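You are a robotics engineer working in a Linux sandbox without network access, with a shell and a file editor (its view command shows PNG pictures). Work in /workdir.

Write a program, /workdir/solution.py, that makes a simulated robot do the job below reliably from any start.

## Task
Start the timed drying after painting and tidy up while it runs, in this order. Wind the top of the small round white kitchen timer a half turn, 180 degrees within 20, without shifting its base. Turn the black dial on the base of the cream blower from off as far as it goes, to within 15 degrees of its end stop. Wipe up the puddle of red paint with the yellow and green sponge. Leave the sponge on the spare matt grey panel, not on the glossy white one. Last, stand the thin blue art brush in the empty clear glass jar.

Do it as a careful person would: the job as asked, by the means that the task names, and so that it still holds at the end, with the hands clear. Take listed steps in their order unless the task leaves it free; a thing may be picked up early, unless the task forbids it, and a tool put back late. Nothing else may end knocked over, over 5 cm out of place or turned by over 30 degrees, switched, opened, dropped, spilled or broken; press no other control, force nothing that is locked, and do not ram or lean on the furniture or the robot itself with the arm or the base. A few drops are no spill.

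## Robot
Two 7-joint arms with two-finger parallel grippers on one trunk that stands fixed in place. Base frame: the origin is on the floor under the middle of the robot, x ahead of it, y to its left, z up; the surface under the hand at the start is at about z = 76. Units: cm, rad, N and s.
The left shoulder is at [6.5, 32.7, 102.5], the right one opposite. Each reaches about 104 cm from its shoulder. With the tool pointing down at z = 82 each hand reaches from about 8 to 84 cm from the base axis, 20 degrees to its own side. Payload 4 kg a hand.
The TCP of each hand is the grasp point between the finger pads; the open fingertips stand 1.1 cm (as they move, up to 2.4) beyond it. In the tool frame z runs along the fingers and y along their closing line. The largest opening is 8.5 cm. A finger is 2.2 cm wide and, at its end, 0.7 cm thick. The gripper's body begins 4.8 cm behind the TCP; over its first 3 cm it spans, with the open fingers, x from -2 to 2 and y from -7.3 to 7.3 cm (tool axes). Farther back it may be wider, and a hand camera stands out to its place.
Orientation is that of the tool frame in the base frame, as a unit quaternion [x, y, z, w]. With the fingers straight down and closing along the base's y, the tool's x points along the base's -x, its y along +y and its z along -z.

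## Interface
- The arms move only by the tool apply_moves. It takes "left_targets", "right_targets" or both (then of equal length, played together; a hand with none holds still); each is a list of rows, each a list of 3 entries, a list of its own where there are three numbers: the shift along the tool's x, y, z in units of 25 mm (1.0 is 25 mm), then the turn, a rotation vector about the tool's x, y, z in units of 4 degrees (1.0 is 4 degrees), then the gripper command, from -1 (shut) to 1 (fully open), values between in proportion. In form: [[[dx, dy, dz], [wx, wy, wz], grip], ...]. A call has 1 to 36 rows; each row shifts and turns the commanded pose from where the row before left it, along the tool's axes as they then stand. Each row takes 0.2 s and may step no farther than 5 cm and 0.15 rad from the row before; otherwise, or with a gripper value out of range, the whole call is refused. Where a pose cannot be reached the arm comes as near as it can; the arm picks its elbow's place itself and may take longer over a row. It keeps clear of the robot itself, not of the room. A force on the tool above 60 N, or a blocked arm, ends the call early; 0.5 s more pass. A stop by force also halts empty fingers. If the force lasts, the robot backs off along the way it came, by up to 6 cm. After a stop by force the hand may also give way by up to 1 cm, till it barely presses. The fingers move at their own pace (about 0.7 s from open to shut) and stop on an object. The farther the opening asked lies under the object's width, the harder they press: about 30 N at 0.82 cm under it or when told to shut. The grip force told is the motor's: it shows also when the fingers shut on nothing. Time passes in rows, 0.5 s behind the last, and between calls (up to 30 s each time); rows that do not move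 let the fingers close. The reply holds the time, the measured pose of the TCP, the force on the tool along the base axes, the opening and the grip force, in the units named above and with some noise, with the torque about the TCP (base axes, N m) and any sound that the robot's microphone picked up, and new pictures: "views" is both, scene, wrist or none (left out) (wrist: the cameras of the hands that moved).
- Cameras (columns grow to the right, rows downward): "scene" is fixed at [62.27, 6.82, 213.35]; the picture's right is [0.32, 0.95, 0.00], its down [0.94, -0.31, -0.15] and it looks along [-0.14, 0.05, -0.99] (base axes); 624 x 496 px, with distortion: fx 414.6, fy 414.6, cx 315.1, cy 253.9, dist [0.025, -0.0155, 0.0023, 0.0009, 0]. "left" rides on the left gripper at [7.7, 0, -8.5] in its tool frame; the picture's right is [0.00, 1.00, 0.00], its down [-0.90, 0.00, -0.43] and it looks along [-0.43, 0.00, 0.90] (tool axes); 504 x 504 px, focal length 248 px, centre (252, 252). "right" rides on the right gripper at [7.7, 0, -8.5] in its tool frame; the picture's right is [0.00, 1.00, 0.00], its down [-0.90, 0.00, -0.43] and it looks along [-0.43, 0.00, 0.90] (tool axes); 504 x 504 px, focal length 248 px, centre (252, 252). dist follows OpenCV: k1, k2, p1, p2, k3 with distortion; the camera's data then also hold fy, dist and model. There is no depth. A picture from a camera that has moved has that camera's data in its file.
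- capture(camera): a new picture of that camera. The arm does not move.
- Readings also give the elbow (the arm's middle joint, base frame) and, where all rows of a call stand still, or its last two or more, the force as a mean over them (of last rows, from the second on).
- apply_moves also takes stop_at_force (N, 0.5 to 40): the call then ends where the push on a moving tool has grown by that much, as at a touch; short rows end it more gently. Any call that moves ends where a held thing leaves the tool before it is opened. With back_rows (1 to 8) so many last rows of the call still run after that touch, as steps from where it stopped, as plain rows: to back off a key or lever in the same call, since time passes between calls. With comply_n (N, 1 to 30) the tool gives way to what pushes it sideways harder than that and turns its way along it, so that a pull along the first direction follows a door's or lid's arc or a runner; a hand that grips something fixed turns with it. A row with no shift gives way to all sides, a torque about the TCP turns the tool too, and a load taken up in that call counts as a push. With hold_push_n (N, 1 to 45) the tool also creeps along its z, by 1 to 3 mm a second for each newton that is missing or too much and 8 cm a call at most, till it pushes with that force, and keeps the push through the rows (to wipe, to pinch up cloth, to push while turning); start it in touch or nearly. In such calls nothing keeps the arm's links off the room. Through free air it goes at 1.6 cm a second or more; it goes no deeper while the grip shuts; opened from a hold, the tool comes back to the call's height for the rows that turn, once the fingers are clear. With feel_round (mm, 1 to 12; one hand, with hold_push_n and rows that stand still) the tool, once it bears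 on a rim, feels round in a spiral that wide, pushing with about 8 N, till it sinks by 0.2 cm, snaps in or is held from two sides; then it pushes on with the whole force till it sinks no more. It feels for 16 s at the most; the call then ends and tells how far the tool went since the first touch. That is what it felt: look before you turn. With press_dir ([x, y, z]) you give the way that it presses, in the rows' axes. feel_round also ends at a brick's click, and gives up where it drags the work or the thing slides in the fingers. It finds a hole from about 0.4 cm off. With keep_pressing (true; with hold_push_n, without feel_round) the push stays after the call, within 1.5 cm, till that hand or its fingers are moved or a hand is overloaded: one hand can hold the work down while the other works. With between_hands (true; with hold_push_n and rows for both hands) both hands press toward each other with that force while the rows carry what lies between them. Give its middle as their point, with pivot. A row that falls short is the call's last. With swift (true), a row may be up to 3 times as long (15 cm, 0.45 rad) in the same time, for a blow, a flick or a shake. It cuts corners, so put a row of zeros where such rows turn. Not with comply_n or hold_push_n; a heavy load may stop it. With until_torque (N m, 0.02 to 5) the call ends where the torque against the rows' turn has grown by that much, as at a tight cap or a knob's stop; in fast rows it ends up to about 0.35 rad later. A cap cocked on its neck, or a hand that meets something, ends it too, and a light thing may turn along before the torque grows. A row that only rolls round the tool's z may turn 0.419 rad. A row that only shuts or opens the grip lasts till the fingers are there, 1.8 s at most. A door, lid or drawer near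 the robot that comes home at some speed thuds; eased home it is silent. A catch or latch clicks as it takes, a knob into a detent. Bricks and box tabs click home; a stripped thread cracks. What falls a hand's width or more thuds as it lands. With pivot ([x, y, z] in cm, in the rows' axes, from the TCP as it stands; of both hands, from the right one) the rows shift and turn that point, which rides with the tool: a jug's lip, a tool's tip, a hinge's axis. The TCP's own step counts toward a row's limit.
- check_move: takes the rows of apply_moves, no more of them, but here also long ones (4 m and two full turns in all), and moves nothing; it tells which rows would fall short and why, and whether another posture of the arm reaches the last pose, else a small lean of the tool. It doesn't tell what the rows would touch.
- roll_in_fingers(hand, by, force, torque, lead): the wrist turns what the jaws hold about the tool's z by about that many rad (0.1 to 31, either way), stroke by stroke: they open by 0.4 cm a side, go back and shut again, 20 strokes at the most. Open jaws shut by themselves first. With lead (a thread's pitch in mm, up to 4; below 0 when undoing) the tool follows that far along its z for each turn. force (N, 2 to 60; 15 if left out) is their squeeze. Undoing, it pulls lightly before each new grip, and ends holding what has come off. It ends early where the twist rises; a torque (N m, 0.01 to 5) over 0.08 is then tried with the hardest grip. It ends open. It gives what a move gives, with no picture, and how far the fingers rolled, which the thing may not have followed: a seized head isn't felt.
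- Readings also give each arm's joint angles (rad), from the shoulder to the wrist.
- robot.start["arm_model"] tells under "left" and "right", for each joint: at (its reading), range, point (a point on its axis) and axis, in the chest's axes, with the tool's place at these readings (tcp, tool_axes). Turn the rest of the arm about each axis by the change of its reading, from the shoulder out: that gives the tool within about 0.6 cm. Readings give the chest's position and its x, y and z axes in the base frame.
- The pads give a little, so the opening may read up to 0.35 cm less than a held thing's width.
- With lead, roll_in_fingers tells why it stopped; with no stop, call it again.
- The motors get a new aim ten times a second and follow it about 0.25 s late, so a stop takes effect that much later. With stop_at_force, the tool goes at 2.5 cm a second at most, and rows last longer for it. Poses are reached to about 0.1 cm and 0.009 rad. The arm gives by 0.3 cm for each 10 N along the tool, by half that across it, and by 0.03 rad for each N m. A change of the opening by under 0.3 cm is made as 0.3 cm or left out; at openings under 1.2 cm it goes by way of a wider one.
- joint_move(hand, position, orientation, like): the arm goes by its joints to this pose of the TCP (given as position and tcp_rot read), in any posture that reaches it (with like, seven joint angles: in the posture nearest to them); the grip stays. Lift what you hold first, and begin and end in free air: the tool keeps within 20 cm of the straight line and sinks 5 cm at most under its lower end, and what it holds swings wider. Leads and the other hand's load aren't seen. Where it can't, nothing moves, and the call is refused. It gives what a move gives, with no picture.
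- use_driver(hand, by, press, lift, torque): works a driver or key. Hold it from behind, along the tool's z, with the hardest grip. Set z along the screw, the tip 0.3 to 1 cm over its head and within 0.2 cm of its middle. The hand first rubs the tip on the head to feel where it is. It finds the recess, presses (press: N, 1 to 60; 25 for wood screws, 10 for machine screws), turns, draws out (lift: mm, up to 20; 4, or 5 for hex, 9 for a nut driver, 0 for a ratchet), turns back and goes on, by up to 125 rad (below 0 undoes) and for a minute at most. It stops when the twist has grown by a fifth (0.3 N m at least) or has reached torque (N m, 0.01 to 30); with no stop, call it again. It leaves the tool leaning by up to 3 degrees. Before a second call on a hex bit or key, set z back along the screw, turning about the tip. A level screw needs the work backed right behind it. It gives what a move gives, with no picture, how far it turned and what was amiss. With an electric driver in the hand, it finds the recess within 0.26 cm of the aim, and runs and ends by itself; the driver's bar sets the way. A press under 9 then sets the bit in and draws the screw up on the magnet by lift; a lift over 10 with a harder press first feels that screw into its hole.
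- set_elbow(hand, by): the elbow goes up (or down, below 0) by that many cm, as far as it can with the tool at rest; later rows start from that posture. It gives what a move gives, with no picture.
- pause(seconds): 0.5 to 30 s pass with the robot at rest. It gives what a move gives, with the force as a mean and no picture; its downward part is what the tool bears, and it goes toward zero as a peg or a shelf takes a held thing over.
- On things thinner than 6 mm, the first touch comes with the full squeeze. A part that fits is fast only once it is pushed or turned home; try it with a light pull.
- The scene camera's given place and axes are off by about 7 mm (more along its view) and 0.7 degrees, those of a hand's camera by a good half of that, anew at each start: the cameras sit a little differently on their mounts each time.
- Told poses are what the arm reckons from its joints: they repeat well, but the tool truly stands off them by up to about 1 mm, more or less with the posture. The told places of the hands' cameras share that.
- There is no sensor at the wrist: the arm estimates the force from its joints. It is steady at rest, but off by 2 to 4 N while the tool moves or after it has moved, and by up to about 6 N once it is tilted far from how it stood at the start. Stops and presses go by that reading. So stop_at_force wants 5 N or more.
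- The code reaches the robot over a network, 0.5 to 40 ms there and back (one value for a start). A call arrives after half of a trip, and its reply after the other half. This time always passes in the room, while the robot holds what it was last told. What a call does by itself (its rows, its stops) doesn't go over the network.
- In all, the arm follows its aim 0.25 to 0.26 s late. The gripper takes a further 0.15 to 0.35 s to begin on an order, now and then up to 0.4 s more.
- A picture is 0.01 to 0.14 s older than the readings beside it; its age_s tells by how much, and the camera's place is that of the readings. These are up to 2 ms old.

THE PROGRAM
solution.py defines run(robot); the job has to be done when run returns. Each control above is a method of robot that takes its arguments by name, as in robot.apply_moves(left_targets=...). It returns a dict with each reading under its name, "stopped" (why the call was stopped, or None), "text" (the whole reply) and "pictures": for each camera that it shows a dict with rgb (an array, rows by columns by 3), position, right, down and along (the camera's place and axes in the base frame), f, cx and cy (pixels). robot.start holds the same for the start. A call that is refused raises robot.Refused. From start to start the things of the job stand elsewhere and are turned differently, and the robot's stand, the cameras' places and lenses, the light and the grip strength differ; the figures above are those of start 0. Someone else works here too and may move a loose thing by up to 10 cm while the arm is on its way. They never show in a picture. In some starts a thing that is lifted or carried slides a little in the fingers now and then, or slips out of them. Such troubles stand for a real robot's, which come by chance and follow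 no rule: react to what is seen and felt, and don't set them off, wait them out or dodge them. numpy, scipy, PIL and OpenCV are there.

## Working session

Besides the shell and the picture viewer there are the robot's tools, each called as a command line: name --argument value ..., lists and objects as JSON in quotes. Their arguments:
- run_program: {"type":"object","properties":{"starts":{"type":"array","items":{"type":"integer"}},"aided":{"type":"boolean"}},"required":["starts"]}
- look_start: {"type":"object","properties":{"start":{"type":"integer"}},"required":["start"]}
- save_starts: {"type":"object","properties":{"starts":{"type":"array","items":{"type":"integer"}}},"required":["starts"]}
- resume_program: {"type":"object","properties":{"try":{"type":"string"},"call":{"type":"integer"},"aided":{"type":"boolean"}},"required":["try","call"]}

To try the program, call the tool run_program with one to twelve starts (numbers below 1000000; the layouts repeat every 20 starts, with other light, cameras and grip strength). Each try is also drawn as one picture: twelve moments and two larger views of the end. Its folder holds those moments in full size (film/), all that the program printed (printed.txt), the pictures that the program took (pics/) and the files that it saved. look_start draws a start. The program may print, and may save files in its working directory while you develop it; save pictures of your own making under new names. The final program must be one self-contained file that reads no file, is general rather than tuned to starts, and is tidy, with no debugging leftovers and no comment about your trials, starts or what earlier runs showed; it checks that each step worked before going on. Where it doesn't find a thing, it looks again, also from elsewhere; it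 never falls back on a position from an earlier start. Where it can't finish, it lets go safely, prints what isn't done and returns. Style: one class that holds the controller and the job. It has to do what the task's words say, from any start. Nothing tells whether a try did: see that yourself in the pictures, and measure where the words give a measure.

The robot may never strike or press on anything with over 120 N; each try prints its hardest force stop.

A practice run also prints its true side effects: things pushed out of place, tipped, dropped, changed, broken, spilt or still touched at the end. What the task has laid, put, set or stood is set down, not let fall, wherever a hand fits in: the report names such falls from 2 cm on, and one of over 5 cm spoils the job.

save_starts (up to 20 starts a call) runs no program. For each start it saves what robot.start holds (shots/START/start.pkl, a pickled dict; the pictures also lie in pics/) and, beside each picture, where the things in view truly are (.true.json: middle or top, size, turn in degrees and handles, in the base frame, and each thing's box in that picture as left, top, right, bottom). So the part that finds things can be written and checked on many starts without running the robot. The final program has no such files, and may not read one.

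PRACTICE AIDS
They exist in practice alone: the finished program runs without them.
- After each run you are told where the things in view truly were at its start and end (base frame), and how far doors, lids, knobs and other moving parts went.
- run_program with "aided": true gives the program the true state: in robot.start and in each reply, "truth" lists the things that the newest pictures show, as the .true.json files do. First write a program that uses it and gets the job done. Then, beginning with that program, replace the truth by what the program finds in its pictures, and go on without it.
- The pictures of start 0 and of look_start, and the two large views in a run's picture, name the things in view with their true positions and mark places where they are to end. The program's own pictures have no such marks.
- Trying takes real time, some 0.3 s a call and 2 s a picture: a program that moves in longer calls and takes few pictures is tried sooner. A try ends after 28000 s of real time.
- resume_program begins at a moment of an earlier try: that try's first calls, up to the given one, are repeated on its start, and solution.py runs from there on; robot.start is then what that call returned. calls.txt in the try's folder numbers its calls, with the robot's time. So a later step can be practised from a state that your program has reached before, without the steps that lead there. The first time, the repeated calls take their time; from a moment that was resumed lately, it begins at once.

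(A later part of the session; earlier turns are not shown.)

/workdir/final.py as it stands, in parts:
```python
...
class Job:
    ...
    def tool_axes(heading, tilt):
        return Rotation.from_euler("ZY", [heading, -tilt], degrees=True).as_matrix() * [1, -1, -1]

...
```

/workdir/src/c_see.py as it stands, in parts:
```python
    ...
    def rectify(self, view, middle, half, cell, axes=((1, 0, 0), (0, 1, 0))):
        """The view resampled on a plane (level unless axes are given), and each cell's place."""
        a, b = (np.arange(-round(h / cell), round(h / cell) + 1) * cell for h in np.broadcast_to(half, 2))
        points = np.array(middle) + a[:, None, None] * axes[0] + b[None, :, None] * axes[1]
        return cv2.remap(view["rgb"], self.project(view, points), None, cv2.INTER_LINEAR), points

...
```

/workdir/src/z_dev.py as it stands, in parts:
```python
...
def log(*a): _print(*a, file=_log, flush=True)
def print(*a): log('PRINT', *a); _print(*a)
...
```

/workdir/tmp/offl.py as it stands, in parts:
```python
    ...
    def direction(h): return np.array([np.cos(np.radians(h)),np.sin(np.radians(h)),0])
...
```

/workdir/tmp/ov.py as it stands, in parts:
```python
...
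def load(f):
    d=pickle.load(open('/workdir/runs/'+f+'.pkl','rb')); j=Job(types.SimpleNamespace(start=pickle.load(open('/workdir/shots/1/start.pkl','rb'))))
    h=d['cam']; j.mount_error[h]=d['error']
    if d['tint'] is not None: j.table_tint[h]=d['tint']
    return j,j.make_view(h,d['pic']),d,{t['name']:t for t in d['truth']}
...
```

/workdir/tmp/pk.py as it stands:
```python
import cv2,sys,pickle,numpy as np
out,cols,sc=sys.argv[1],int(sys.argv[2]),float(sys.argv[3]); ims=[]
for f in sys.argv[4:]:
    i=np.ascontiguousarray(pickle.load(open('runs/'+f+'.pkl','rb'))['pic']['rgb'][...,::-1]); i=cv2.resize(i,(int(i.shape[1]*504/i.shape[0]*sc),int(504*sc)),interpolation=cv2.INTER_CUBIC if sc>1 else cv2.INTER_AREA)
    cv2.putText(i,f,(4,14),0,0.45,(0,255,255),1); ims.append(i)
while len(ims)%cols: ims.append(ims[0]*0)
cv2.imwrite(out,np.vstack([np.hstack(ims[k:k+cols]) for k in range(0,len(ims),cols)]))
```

View /workdir/tmp/v.png

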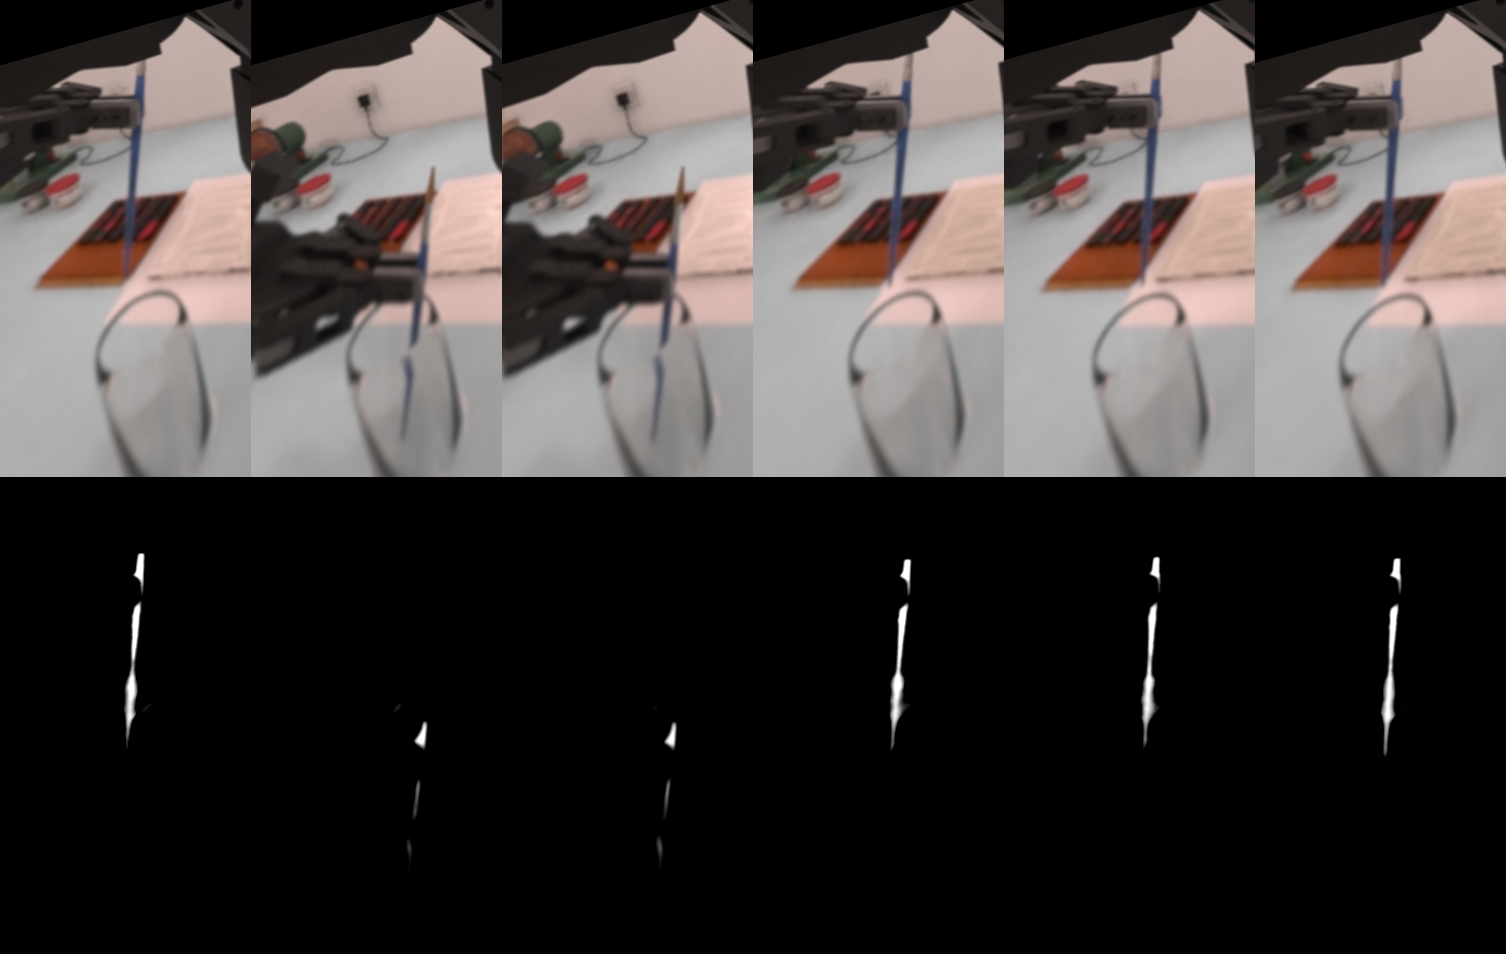

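```bash
cd /workdir && cat > tmp/t5.py <<'E'
import sys; sys.path.insert(0,'tmp')
from ov import *
for n in ('38','39','44','35'):
    j,v,d,T=load('009_start1/v'+n)
    t=T['art brush']; print(n,t)
    c=np.array(t['centre'])
    if n in('38','39'):
        R=j.tool_axes(-75,74 if n=='39' else 76); way=R@[0.99,0,0.1]; across=np.cross(way,R[:,1])
    else: way=j.direction(-92); across=j.direction(-2)
    patch,pts=j.rectify(v,c,(12,1.2),0.1,(way,across))
    r,g,b=np.moveaxis(patch+0.02,-1,0); w,k=np.log(r/g),np.log(b/g)
    for i in range(5,240,12):
        m=(k[i]-w[i]*0.3).argmax() if i<180 else g[i].argmin()
        print('  %.1f g=%.2f warm=%.2f cool=%.2f | side %.2f %.2f %.2f'%(i/10-12+11.25,g[i,m],w[i,m],k[i,m],g[i,0],w[i,0],k[i,0]))
E
python tmp/t5.py; cat tmp/offl.py; ls runs runs/006_start1 | head -80
```

```text
38 {'name': 'art brush', 'centre': [41.8, 32.7, 100.4], 'size': [22.5, 0.9, 1.0], 'yaw': -75.0, 'tilt': 68, 'foot_top_z': [89.7, 111.0]}
  -0.2 g=0.93 warm=0.15 cool=-0.03 | side 0.38 0.66 -0.76
  0.9 g=0.43 warm=0.41 cool=0.13 | side 0.38 0.75 -0.71
  2.2 g=0.39 warm=0.28 cool=0.24 | side 0.34 0.74 -0.65
  3.3 g=0.38 warm=-0.06 cool=0.28 | side 0.22 0.37 -0.04
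  4.5 g=0.38 warm=-0.07 cool=0.32 | side 0.25 0.63 -0.02
  5.8 g=0.41 warm=-0.08 cool=0.33 | side 0.48 0.14 -0.02
  7.0 g=0.40 warm=-0.12 cool=0.26 | side 1.05 0.01 -0.00
  8.2 g=0.41 warm=-0.15 cool=0.31 | side 1.00 0.01 -0.00
  9.3 g=0.40 warm=-0.17 cool=0.35 | side 0.92 0.01 -0.00
  10.6 g=0.42 warm=-0.16 cool=0.37 | side 0.93 0.00 -0.01
  11.8 g=0.34 warm=-0.15 cool=0.35 | side 0.74 0.11 -0.04
  12.9 g=0.54 warm=0.04 cool=0.10 | side 0.23 0.11 -0.04
  14.2 g=0.41 warm=-0.08 cool=0.28 | side 0.62 0.12 -0.02
  15.4 g=0.45 warm=-0.16 cool=0.38 | side 0.91 0.12 -0.05
  16.6 g=0.78 warm=0.10 cool=-0.03 | side 1.01 0.11 -0.03
  17.8 g=0.19 warm=0.12 cool=-0.03 | side 0.19 0.12 -0.05
  18.9 g=0.18 warm=0.12 cool=-0.05 | side 0.19 0.10 -0.06
  20.1 g=0.02 warm=0.00 cool=0.00 | side 0.02 0.00 0.00
  21.4 g=0.02 warm=0.00 cool=0.00 | side 0.02 0.00 0.00
  22.6 g=0.02 warm=0.00 cool=0.00 | side 0.02 0.00 0.00
39 {'name': 'art brush', 'centre': [40.8, 33.5, 87.1], 'size': [22.5, 0.9, 1.0], 'yaw': -76.0, 'tilt': 66, 'foot_top_z': [76.6, 97.6]}
  -0.2 g=0.80 warm=0.01 cool=-0.00 | side 0.84 0.04 -0.02
  0.9 g=0.65 warm=-0.01 cool=0.02 | side 0.85 0.03 -0.01
  2.2 g=0.62 warm=-0.01 cool=0.05 | side 0.86 0.02 -0.01
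  3.3 g=0.59 warm=-0.00 cool=0.08 | side 0.94 0.02 -0.00
  4.5 g=0.57 warm=-0.02 cool=0.09 | side 0.96 0.02 -0.01
  5.8 g=0.51 warm=-0.02 cool=0.14 | side 0.95 0.02 -0.01
  7.0 g=0.70 warm=0.02 cool=0.06 | side 0.94 0.00 -0.01
  8.2 g=0.59 warm=-0.02 cool=0.08 | side 0.94 0.00 -0.01
  9.3 g=0.43 warm=-0.09 cool=0.18 | side 0.95 0.04 -0.01
  10.6 g=0.40 warm=0.01 cool=0.17 | side 1.06 0.16 -0.04
  11.8 g=0.42 warm=0.06 cool=0.05 | side 0.19 0.09 -0.05
  12.9 g=0.58 warm=0.10 cool=0.01 | side 0.23 0.11 -0.04
  14.2 g=0.40 warm=0.01 cool=0.17 | side 0.41 0.12 -0.03
  15.4 g=0.40 warm=-0.08 cool=0.31 | side 0.69 0.16 -0.04
  16.6 g=0.72 warm=0.07 cool=-0.01 | side 0.49 0.36 -0.11
  17.8 g=0.16 warm=0.90 cool=-0.34 | side 0.21 0.92 -0.08
  18.9 g=0.16 warm=0.51 cool=-0.29 | side 0.22 0.21 -0.08
  20.1 g=0.46 warm=0.40 cool=-0.41 | side 0.99 0.07 -0.00
  21.4 g=0.59 warm=0.23 cool=-0.16 | side 1.14 0.00 0.00
  22.6 g=1.06 warm=0.02 cool=-0.00 | side 1.13 0.00 -0.00
44 {'name': 'art brush', 'centre': [30.8, 50.1, 76.5], 'size': [22.5, 0.9, 1.0], 'yaw': -92.0, 'tilt': 0, 'foot_top_z': [76.0, 77.0]}
  -0.2 g=0.94 warm=-0.01 cool=0.01 | side 1.05 -0.01 0.00
  0.9 g=0.64 warm=-0.05 cool=0.08 | side 1.03 -0.01 -0.00
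  2.2 g=0.59 warm=-0.06 cool=0.13 | side 1.05 -0.00 -0.00
  3.3 g=0.51 warm=-0.08 cool=0.16 | side 1.02 -0.00 0.00
  4.5 g=0.51 warm=-0.08 cool=0.21 | side 1.02 0.00 0.00
  5.8 g=0.48 warm=-0.08 cool=0.23 | side 1.02 -0.00 -0.00
  7.0 g=0.41 warm=-0.14 cool=0.26 | side 1.02 0.00 0.00
  8.2 g=0.44 warm=-0.12 cool=0.27 | side 1.01 -0.00 0.00
  9.3 g=0.51 warm=-0.10 cool=0.26 | side 1.02 -0.00 0.00
  10.6 g=0.47 warm=-0.10 cool=0.29 | side 1.02 -0.00 0.00
  11.8 g=0.45 warm=-0.13 cool=0.30 | side 1.01 -0.00 0.00
  12.9 g=0.44 warm=-0.09 cool=0.28 | side 1.03 -0.00 -0.00
  14.2 g=0.49 warm=-0.07 cool=0.23 | side 1.02 -0.00 -0.00
  15.4 g=0.50 warm=-0.06 cool=0.26 | side 1.00 -0.00 0.00
  16.6 g=0.79 warm=-0.01 cool=0.01 | side 0.98 0.00 0.01
  17.8 g=0.67 warm=-0.00 cool=-0.02 | side 1.03 0.00 -0.01
  18.9 g=0.64 warm=0.01 cool=-0.01 | side 1.01 -0.00 0.00
  20.1 g=0.45 warm=0.29 cool=-0.24 | side 1.01 0.01 0.01
  21.4 g=0.59 warm=0.12 cool=-0.06 | side 1.02 -0.00 0.00
  22.6 g=0.98 warm=0.00 cool=0.00 | side 1.04 -0.00 0.00
35 {'name': 'art brush', 'centre': [30.8, 50.6, 76.5], 'size': [22.5, 0.9, 1.0], 'yaw': -91.0, 'tilt': 0, 'foot_top_z': [76.0, 77.0]}
  -0.2 g=1.04 warm=-0.00 cool=0.01 | side 1.05 -0.01 0.00
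  0.9 g=0.61 warm=-0.07 cool=0.16 | side 1.05 -0.01 0.00
  2.2 g=0.54 warm=-0.10 cool=0.24 | side 1.03 -0.00 0.00
  3.3 g=0.55 warm=-0.11 cool=0.29 | side 1.03 -0.01 0.01
  4.5 g=0.56 warm=-0.11 cool=0.31 | side 1.03 -0.01 -0.00
  5.8 g=0.54 warm=-0.12 cool=0.33 | side 1.03 -0.00 0.01
  7.0 g=0.53 warm=-0.13 cool=0.36 | side 1.02 -0.00 0.01
  8.2 g=0.56 warm=-0.12 cool=0.34 | side 1.00 0.00 0.00
  9.3 g=0.53 warm=-0.10 cool=0.34 | side 1.00 0.00 0.01
  10.6 g=0.54 warm=-0.10 cool=0.35 | side 0.99 -0.01 0.01
  11.8 g=0.56 warm=-0.09 cool=0.33 | side 1.01 -0.01 -0.00
  12.9 g=0.52 warm=-0.09 cool=0.33 | side 0.99 -0.01 0.00
  14.2 g=0.52 warm=-0.09 cool=0.33 | side 0.98 -0.01 0.00
  15.4 g=0.50 warm=-0.11 cool=0.34 | side 0.97 0.00 0.00
  16.6 g=0.70 warm=0.07 cool=0.10 | side 0.98 -0.00 -0.00
  17.8 g=0.59 warm=0.02 cool=-0.02 | side 0.98 -0.00 -0.00
  18.9 g=0.64 warm=0.01 cool=-0.01 | side 0.98 -0.01 0.00
  20.1 g=0.50 warm=0.38 cool=-0.40 | side 0.99 -0.00 -0.00
  21.4 g=0.51 warm=0.41 cool=-0.45 | side 1.01 -0.00 0.00
  22.6 g=0.75 warm=0.11 cool=-0.06 | side 1.03 0.00 0.00
import sys,pickle,glob,time
src=open('/workdir/src/a_head.py').read()+open('/workdir/src/c_see.py').read()+'''
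    @staticmethod
    def direction(h): return np.array([np.cos(np.radians(h)),np.sin(np.radians(h)),0])
    def opening(s,h): return 8.52
    def pose(s,h): return s.P
'''
exec(src)
np.set_printoptions(precision=2,suppress=True,linewidth=190)
MA=np.array([[0,1,0],[-.9024,0,-.4308],[-.4308,0,.9024]])
def mk():
    j=Job(); j.table_tint={}; j.mount_error={h:np.zeros(3) for h in HANDS}; return j
def wrap(a,m=360): return (a+m/2)%m-m/2
if __name__=='__main__':
  for r in sorted(glob.glob('runs/006*')):
    j=mk(); V={}; T={}
    for n in 'far mid homeR homeL timer knob sponge panel jar brush0 brushlow'.split():
        d=pickle.load(open(f'{r}/{n}.pkl','rb')); V[n]=j.make_view(d['cam'],d['pic']); T[n]={t['name']:t for t in d['truth']}
    t0=time.time()
    for h,ns in(('left',['homeL','far']),('right',['homeR','mid','sponge'])):
        v=V[ns[-1]]; R=v['axes'].T@MA; j.P=(v['position']-R@[7.68,0,-8.45],R); j.calibrate(h,[V[n] for n in ns])
    print(r,{h:MA.T@e for h,e in j.mount_error.items()},j.table_tint,'%.1f'%(time.time()-t0))
    for kind,name,views in(('timer','dial',['far','timer']),('dial','blower dial',['far','knob']),('sponge','sponge',['homeR','sponge']),('panel','bare panel',['homeR','panel']),('jar','rinsing jar',['homeL','jar']),('brush','art brush',['homeL','brush0','brushlow']),('puddle',None,['homeL','homeR','far','mid'])):
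        o=[]
        for n in views:
            t0=time.time(); f=getattr(j,'see_'+kind)(V[n],[58,0],(44,80)); t=T[n].get(name)
            if f is None: o.append(n+' NONE'); continue
            if t is None: o.append('%s %s %.2f'%(n,f['place'][:2],f['score'])); continue
            o.append('%s %s %.2f h%.0f(%s) %.1fs'%(n,f['place'][:2]-(t.get('centre') or t['top'])[:2],f['score'],f.get('heading',0),t.get('yaw',''),time.time()-t0))
        print('  ',kind,' | '.join(o))
runs:
002_start0
003_start0
004_start0
004_start10
005_start0
006_start1
006_start2
006_start3
006_start4
006_start5
006_start7
007_start1
007_start2
007_start4
008_start1
008_start2
009_start1

runs/006_start1:
after.pkl
brush0.pkl
brushgrip.pkl
brushlow.pkl
brushup.pkl
calls.txt
end.pkl
far.pkl
film
film.png
homeL.pkl
homeR.pkl
in.pkl
jar.pkl
knob.pkl
log.txt
mid.pkl
panel.pkl
pics
pre.pkl
printed.txt
solution.py
sponge.pkl
timer.pkl
```

```bash
cd /workdir && sed 's/  */ /g' runs/009_start1/log.txt | sed -n '/STEP survey/,/STEP wipe/p' | cut -c1-190
```

```text
STEP survey 0.0
 t=1.0 l n=2 p=[ 42. 35.93 112.02] h=180.0 t=-0.1 F=[-0.4, 0.5, 1.6] Tz=0.11 w=8.51 g=0.0 
 t=3.9 r n=8 p=[ 41.97 -35.98 111.99] h=-180.0 t=-0.1 F=[-0.9, -0.1, 0.1] Tz=0.1 w=8.51 g=0.2 
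 SWING left (array([ 42., 36., 112.]), 0.0, 0.0)
 SWING right (array([ 42., -36., 112.]), 0.0, 0.0)
 t=24.7 r n=9 p=[ 40. -10.08 105.87] h=-0.0 t=0.1 F=[0.2, -0.9, 0.3] Tz=0.14 w=8.51 g=0.1 
 LOOK v01 right {'dial': 0.0, 'blower dial': -0.0} 
 t=26.9 r n=8 p=[ 57.97 -11.97 110.05] h=0.2 t=31.9 F=[0.1, 0.9, -0.3] Tz=-0.12 w=8.51 g=0.0 
 LOOK v02 right {'dial': 0.0, 'blower dial': -0.0} 
 t=28.9 r n=6 p=[ 63.98 -22.04 105.96] h=9.7 t=49.8 F=[-0.3, -1.9, -1.3] Tz=0.35 w=8.51 g=0.0 
 LOOK v03 right {'dial': 0.0, 'blower dial': -0.0} 
 t=31.7 r n=10 p=[ 42.04 -36.02 112.03] h=0.0 t=0.2 F=[1.8, -1.6, -0.1] Tz=0.26 w=8.51 g=0.1 
 LOOK v04 right {'dial': 0.0, 'blower dial': -0.0} 
 CAL right [ 0.36 -0.02 0.8 ] 0.25595975
 t=35.0 r n=13 p=[ 65.95 -3.94 101.84] h=15.0 t=34.8 F=[-0.2, -0.8, -0.2] Tz=0.09 w=8.51 g=0.1 
 LOOK v05 right {'dial': 0.0, 'blower dial': -0.0} 
 t=38.2 r n=13 p=[ 42.03 -36.07 112.09] h=0.1 t=0.2 F=[-0.7, -1.5, -0.3] Tz=0.15 w=8.51 g=0.1 
 CAL right [ 0.36 -0.02 0.81] 0.2597832
 t=41.1 r n=11 p=[ 38. -23.97 102. ] h=59.9 t=10.3 F=[0.2, -0.7, -0.5] Tz=0.08 w=8.51 g=0.0 
 LOOK v06 right {'dial': 0.0, 'blower dial': -0.0} 
 t=43.9 r n=11 p=[ 42.04 -36.01 112. ] h=0.0 t=-0.5 F=[0.5, -1.7, -1.1] Tz=0.18 w=8.51 g=0.1 
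 CAL right [0.37 0.01 0.8 ] 0.26350287
 t=46.2 r n=8 p=[ 38.03 -54.04 109.86] h=-0.0 t=-0.1 F=[-0.2, -1.6, -0.1] Tz=0.19 w=8.51 g=0.1 
 LOOK v07 right {'dial': 0.0, 'blower dial': -0.0} 
 t=48.4 r n=8 p=[ 41.98 -35.96 112.13] h=0.0 t=0.2 F=[-1.1, -1.1, 0.3] Tz=0.27 w=8.51 g=0.2 
 CAL right [0.37 0.01 0.8 ] 0.2629982
 t=50.9 l n=9 p=[ 40.13 10.04 105.95] h=0.2 t=-0.1 F=[0.2, 0.0, 0.9] Tz=0.11 w=8.51 g=0.0 
 LOOK v08 left {'dial': 0.0, 'blower dial': -0.0} 
 t=53.1 l n=8 p=[ 58. 12.05 109.94] h=0.2 t=32.0 F=[-0.3, 1.2, 2.0] Tz=-0.13 w=8.51 g=0.1 
 LOOK v09 left {'dial': 0.0, 'blower dial': -0.0} 
 t=55.1 l n=6 p=[ 63.97 21.92 106.05] h=-10.3 t=50.0 F=[0.1, -0.2, 3.2] Tz=0.04 w=8.51 g=0.1 
 LOOK v10 left {'dial': 0.0, 'blower dial': -0.0} {'base': 108.0}
 t=57.9 l n=10 p=[ 42.04 35.95 112.03] h=0.1 t=0.0 F=[-0.9, 0.2, 0.3] Tz=0.06 w=8.51 g=0.0 
 LOOK v11 left {'dial': 0.0, 'blower dial': -0.0} 
 CAL left [-0.01 -0.07 -0.74] 0.28444633
 t=61.2 l n=13 p=[ 65.96 3.96 102.04] h=-14.9 t=35.1 F=[1.0, 2.3, 3.0] Tz=-0.01 w=8.51 g=0.1 
 LOOK v12 left {'dial': 0.0, 'blower dial': -0.0} 
 t=64.4 l n=13 p=[ 42.11 36.05 112.03] h=-0.1 t=0.0 F=[0.7, -0.6, 0.0] Tz=-0.02 w=8.51 g=0.0 
 CAL left [-0.01 -0.07 -0.74] 0.2791329
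 t=67.3 l n=11 p=[ 37.98 24.05 101.98] h=-60.1 t=10.0 F=[0.7, 0.0, 0.9] Tz=0.14 w=8.51 g=0.1 
 LOOK v13 left {'dial': 0.0, 'blower dial': -0.0} 
 t=70.1 l n=11 p=[ 42.02 36.05 111.98] h=0.3 t=-0.5 F=[-0.7, 0.1, 0.3] Tz=-0.01 w=8.51 g=0.0 
 CAL left [-0.01 -0.07 -0.74] 0.2802438
 t=72.4 l n=8 p=[ 38. 53.97 109.91] h=-0.3 t=0.0 F=[-1.4, 0.6, 2.3] Tz=0.05 w=8.51 g=0.0 
 LOOK v14 left {'dial': 0.0, 'blower dial': -0.0} 
 t=74.5 l n=8 p=[ 42.05 36.02 112.06] h=0.2 t=0.0 F=[-0.6, 1.4, 0.0] Tz=-0.03 w=8.51 g=0.1 
 CAL left [-0.01 -0.07 -0.74] 0.28387585
 SPOT timer v02 [72.18 17.66] s=0.77 h=0 err [0.08 0.16]
 SPOT timer v05 [72.15 17.65] s=0.81 h=0 err [0.05 0.15]
 SPOT timer v09 [72.07 17.68] s=0.91 h=0 err [-0.03 0.18]
 SPOT timer v10 [72.15 17.8 ] s=0.91 h=0 err [0.05 0.3 ]
 SPOT timer v12 [72.31 17.6 ] s=0.82 h=0 err [0.21 0.1 ]
 SPOT dial v02 [92.02 11.18] s=0.77 h=18 err [0.22 0.28]
 SPOT dial v03 [91.97 11.35] s=0.75 h=24 err [0.17 0.45]
 SPOT dial v05 [91.9 11.16] s=0.77 h=16 err [0.1 0.26]
 SPOT dial v09 [91.96 11.04] s=0.80 h=12 err [0.16 0.14]
 SPOT dial v10 [91.93 11.1 ] s=0.76 h=8 err [0.13 0.2 ]
 SPOT dial v12 [92.1 11.08] s=0.82 h=12 err [0.3 0.18]
 SPOT puddle v01 [39.29 10.38] s=54.94 h=0 
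 SPOT puddle v02 [38.86 9.74] s=41.38 h=0 
 SPOT puddle v08 [39.16 10.31] s=55.44 h=0 
 SPOT puddle v09 [39.37 10.48] s=52.68 h=0 
 SPOT puddle v11 [39.02 10.74] s=46.80 h=0 
 SPOT puddle v13 [39.13 10.04] s=55.32 h=0 
 SPOT sponge v01 [36.68 -5.44] s=0.95 h=30 err [0.18 0.36]
 SPOT sponge v02 [36.65 -5.34] s=0.93 h=30 err [0.15 0.46]
 SPOT sponge v04 [36.84 -5.42] s=0.94 h=30 err [0.34 0.38]
 SPOT sponge v06 [36.48 -5.48] s=0.93 h=30 err [-0.02 0.32]
 SPOT sponge v08 [36.55 -5.44] s=0.94 h=30 err [0.05 0.36]
 SPOT sponge v11 [36.38 -5.16] s=0.93 h=27 err [-0.12 0.64]
 SPOT panel v01 [ 32.51 -33.26] s=0.75 h=134 err [0.31 0.84]
 SPOT panel v04 [ 32.7 -33.36] s=0.75 h=135 err [0.5 0.74]
 SPOT panel v06 [ 32.35 -33.39] s=0.75 h=135 err [0.15 0.71]
 SPOT panel v07 [ 32.7 -33.49] s=0.75 h=134 err [0.5 0.61]
 SPOT jar v08 [40.9 36.15] s=0.53 h=0 err [ 0.4 -0.15]
 SPOT jar v11 [40.9 36.45] s=0.50 h=0 err [0.4 0.15]
 SPOT jar v13 [40.9 36. ] s=0.39 h=0 err [ 0.4 -0.3]
 SPOT jar v14 [40.6 36.9] s=0.54 h=0 err [0.1 0.6]
 SPOT brush v11 [31.05 50.92] s=0.73 h=-92 err [0.25 0.32]
 SPOT brush v13 [31.15 50.77] s=0.84 h=-92 err [0.35 0.17]
 SPOT brush v14 [30.92 50.76] s=0.83 h=-92 err [0.12 0.16]
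END survey True 74.5 cpu 12.8 wound 0.0 dialled 0.0
STEP wind_timer 74.5
 t=88.2 l n=12 p=[72.22 17.74 95.28] h=18.8 t=0.3 F=[0.0, 0.1, 0.5] Tz=0.2 w=8.51 g=0.1 
 t=89.0 l n=1 p=[72.22 17.76 95.3 ] h=18.8 t=0.3 F=[0.0, 0.1, 0.6] Tz=0.2 w=8.51 g=0.1 
 LOOK v15 left {'dial': 0.0, 'blower dial': -0.0} {'base': 108.0}
 SPOT timer v15 [72.21 17.74] s=0.94 h=0 err [0.11 0.24]
 t=90.6 l n=5 p=[72.22 17.78 86.64] h=18.8 t=-0.2 F=[1.7, -0.1, 1.5] Tz=0.12 w=8.51 g=0.0 
 LOOK v16 left {'dial': 0.0, 'blower dial': -0.0} {'base': 108.0}
 SPOT timer v16 [72.2 17.71] s=0.92 h=0 err [0.1 0.21]
 t=91.4 l n=1 p=[72.15 17.67 86.76] h=18.8 t=-0.2 F=[0.8, 1.1, -0.1] Tz=0.08 w=8.51 g=0.0 
 t=94.1 l n=11 p=[72.33 17.71 82.13] h=19.3 t=0.3 F=[-0.8, 1.2, 1.1] Tz=0.2 w=8.51 g=0.1 {'stop_at_force': 6} 
 LOOK v17 left {'dial': 0.0, 'blower dial': -0.0} {'base': 108.0}
 SPOT timer v17 [72.14 17.67] s=0.88 h=0 err [0.04 0.17]
 t=95.1 l n=2 p=[72.1 17.71 82.2 ] h=18.8 t=-0.1 F=[-0.4, -0.1, 1.6] Tz=0.13 w=8.51 g=0.1 
 t=96.1 l n=2 p=[72.18 17.63 82.18] h=18.8 t=0.3 F=[1.0, 0.3, 1.6] Tz=0.08 w=8.51 g=0.0 
 t=97.9 l n=1 p=[72.19 17.64 82.23] h=18.8 t=0.2 F=[0.4, -1.2, 1.3] Tz=0.11 w=6.22 g=40.6 
 t=99.2 l n=4 p=[72.19 17.66 82.23] h=19.3 t=0.5 F=[0.3, -0.6, 16.8] Tz=-0.01 w=6.22 g=41.0 
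 t=101.8 l n=10 p=[72.15 17.51 82.19] h=-46.4 t=0.7 F=[-1.2, -0.4, 16.6] Tz=0.14 w=6.22 g=40.4 
 t=102.7 l n=2 p=[72.07 17.63 82.24] h=-46.4 t=0.5 F=[-1.2, -1.0, 3.3] Tz=0.11 w=6.22 g=40.8 
 t=104.0 l n=1 p=[72.05 17.67 82.2 ] h=-46.4 t=-0.1 F=[-0.5, 1.4, 0.5] Tz=0.09 w=8.51 g=0.1 
 t=106.6 l n=10 p=[72.04 17.68 82.2 ] h=19.1 t=-0.1 F=[0.7, 0.6, -0.4] Tz=-0.01 w=8.51 g=0.1 
 t=108.4 l n=1 p=[72.05 17.7 82.22] h=19.2 t=-0.1 F=[0.6, 0.3, -0.8] Tz=-0.01 w=6.14 g=40.4 
 t=109.8 l n=4 p=[72.14 17.66 82.19] h=18.6 t=0.5 F=[-4.0, 1.4, 17.5] Tz=-0.01 w=6.14 g=40.9 
 t=112.3 l n=10 p=[72.26 17.64 82.23] h=-46.3 t=0.8 F=[-1.2, 1.5, 18.1] Tz=0.14 w=6.14 g=41.1 
 t=113.2 l n=2 p=[72.22 17.59 82.26] h=-46.4 t=0.3 F=[0.7, 0.1, 2.9] Tz=0.21 w=6.14 g=40.4 
 t=114.4 l n=1 p=[72.13 17.64 82.15] h=-46.4 t=-0.3 F=[1.1, 0.4, 0.3] Tz=0.12 w=8.51 g=0.0 
 t=116.9 l n=10 p=[72.13 17.64 82.16] h=18.6 t=-0.3 F=[1.5, 0.1, 1.4] Tz=0.16 w=8.51 g=0.2 
 t=118.7 l n=1 p=[72.15 17.68 82.27] h=18.8 t=-0.1 F=[-1.0, -1.2, 3.8] Tz=0.1 w=6.14 g=40.5 
 t=120.3 l n=4 p=[72.15 17.68 82.27] h=18.8 t=0.4 F=[-3.2, -0.4, 20.1] Tz=0.1 w=6.14 g=41.0 
 t=122.6 l n=9 p=[72.15 17.66 82.27] h=-43.2 t=0.7 F=[-2.6, 0.0, 19.0] Tz=0.18 w=6.14 g=40.3 
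 t=123.5 l n=2 p=[72.17 17.65 82.28] h=-43.3 t=0.4 F=[-1.9, -0.8, 3.4] Tz=0.18 w=6.14 g=40.3 
 t=125.3 l n=1 p=[72.18 17.64 82.27] h=-43.3 t=0.3 F=[-0.2, -1.6, -1.0] Tz=0.14 w=8.51 g=0.0 
 t=126.8 l n=5 p=[72.17 17.59 95.07] h=-43.3 t=0.2 F=[-1.1, 1.7, 1.7] Tz=0.01 w=8.51 g=0.2 
 LOOK v18 left {'dial': 187.2, 'blower dial': -0.0} {'base': 103.0}
 SPOT timer v18 [72.36 17.69] s=0.93 h=0 err [ 0.16 -0.01]
END wind_timer True 126.8 cpu 0.2 wound 193.0 dialled 0.0
STEP turn_dial 126.8
 t=132.4 l n=13 p=[81.28 12.34 89.59] h=-6.8 t=55.6 F=[-0.2, 1.4, 3.1] Tz=-0.08 w=8.51 g=0.1 
 t=133.8 l n=1 p=[81.29 12.33 89.69] h=-6.8 t=55.6 F=[-0.2, 0.5, 3.5] Tz=0.03 w=4.44 g=0.0 
 LOOK v19 left {'dial': 186.5, 'blower dial': -0.0, 'blower fan': -0.0} {'base': 103.0}
 SPOT dial v19 [91.91 11.1 ] s=0.84 h=10 err [0.11 0.2 ]
 t=135.4 l n=5 p=[88.21 11.6 84.86] h=-6.4 t=56.1 F=[0.6, 3.0, 3.7] Tz=-0.21 w=4.44 g=0.0 
 LOOK v20 left {'dial': 186.4, 'blower dial': -0.0, 'blower fan': -0.0} {'base': 103.0}
 SPOT dial v20 [91.92 11.08] s=0.86 h=10 err [0.12 0.18]
 t=136.2 l n=1 p=[88.25 11.39 84.9 ] h=-6.4 t=56.1 F=[0.2, 3.0, 2.5] Tz=-0.22 w=4.44 g=0.0 
 t=138.8 l n=10 p=[91.95 11.13 82.5 ] h=-6.8 t=56.1 F=[-0.9, 1.5, 1.7] Tz=-0.22 w=4.44 g=0.0 {'stop_at_force': 6} 
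 LOOK v21 left {'dial': 186.0, 'blower dial': -0.0, 'blower fan': -0.0} {'base': 103.0}
 SPOT dial v21 [91.93 11.03] s=0.60 h=12 err [0.13 0.13]
 t=139.8 l n=2 p=[91.92 11. 82.33] h=-6.4 t=56.0 F=[-0.5, 0.8, 2.9] Tz=-0.07 w=4.44 g=0.0 
 t=141.1 l n=1 p=[91.89 10.89 82.4 ] h=-6.4 t=56.0 F=[-1.4, -2.4, 3.1] Tz=0.08 w=2.77 g=40.2 
 t=143.8 l n=11 p=[91.8 10.8 82.42] h=-42.8 t=55.9 F=[-1.2, -1.6, 2.2] Tz=-0.11 w=2.77 g=41.2 {'until_torque': 0.25} 
 t=145.0 l n=1 p=[91.95 11.13 82.34] h=-42.3 t=56.1 F=[-0.3, 1.5, 3.0] Tz=0.01 w=4.44 g=0.1 
 t=148.1 l n=6 p=[91.89 11.1 82.24] h=-6.4 t=55.8 F=[1.2, 0.8, 4.2] Tz=-0.12 w=4.44 g=0.1 
 LOOK v22 left {'dial': 185.1, 'blower dial': 35.9, 'blower fan': 38480.8} {'base': 103.0}
 SPOT dial v22 [91.89 11.05] s=0.58 h=334 err [0.19 0.15]
 t=149.5 l n=1 p=[91.87 10.96 82.26] h=-6.6 t=55.8 F=[0.1, -1.8, 3.9] Tz=0.04 w=2.77 g=40.4 
 t=152.2 l n=11 p=[91.75 10.99 82.33] h=-42.7 t=56.1 F=[0.2, -0.9, 3.6] Tz=-0.22 w=2.77 g=40.7 {'until_torque': 0.25} ['heard: click']
 t=154.1 l n=1 p=[92.01 11.18 82.54] h=-42.2 t=56.1 F=[-0.2, 2.2, 2.3] Tz=-0.22 w=4.44 g=0.1 
 t=157.1 l n=6 p=[91.99 11.17 82.42] h=-6.4 t=56.1 F=[0.0, 1.5, 5.1] Tz=-0.01 w=4.44 g=0.0 
 LOOK v23 left {'dial': 184.2, 'blower dial': 70.4, 'blower fan': 108756.1} {'base': 103.0}
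 SPOT dial v23 [91.83 11.27] s=0.59 h=294 err [0.13 0.17]
 t=158.5 l n=1 p=[91.91 11.11 82.41] h=-6.4 t=56.1 F=[-0.2, 1.6, 4.4] Tz=-0.3 w=2.77 g=40.5 
 t=159.6 l n=11 p=[91.88 11.15 82.42] h=-10.7 t=55.9 F=[0.0, 0.7, 3.9] Tz=0.01 w=2.77 g=40.3 {'until_torque': 0.25} stopped in row 3 (left hand): the torque grew by the amount asked; the com
 t=161.4 l n=1 p=[91.96 11.09 82.54] h=-10.7 t=56.0 F=[1.3, 2.1, 3.4] Tz=-0.26 w=4.44 g=0.1 
 t=162.4 l n=2 p=[91.89 11. 82.37] h=-6.6 t=56.1 F=[0.8, 1.0, 3.8] Tz=-0.05 w=4.44 g=0.0 
 LOOK v24 left {'dial': 183.7, 'blower dial': 74.4, 'blower fan': 150173.6} {'base': 103.0}
 SPOT dial v24 [91.8 11.35] s=0.57 h=290 err [0.2 0.15]
 t=163.2 l n=1 p=[91.93 11.02 82.37] h=-6.6 t=56.0 F=[0.6, 0.9, 3.4] Tz=0.0 w=4.44 g=0.0 
 t=164.9 l n=6 p=[81.17 12.31 89.69] h=-6.6 t=56.1 F=[-0.4, 1.4, 2.2] Tz=-0.25 w=4.44 g=0.1 
 t=168.5 l n=15 p=[ 42.04 36.04 111.96] h=0.1 t=0.1 F=[0.4, -0.7, 2.1] Tz=0.1 w=4.44 g=0.1 
 t=169.8 l n=1 p=[ 42.06 36.04 111.95] h=0.1 t=0.1 F=[0.5, -0.7, 2.1] Tz=0.1 w=8.47 g=0.1 
END turn_dial True 169.8 cpu 2.5 wound 193.0 dialled 82.0
STEP wipe_puddle 169.8
```

```bash
cd /workdir && python tmp/pk.py tmp/m.png 3 1.0 009_start1/v19 009_start1/v20 009_start1/v21 009_start1/v22 009_start1/v23 009_start1/v24 && echo ok
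```

```text
ok
```

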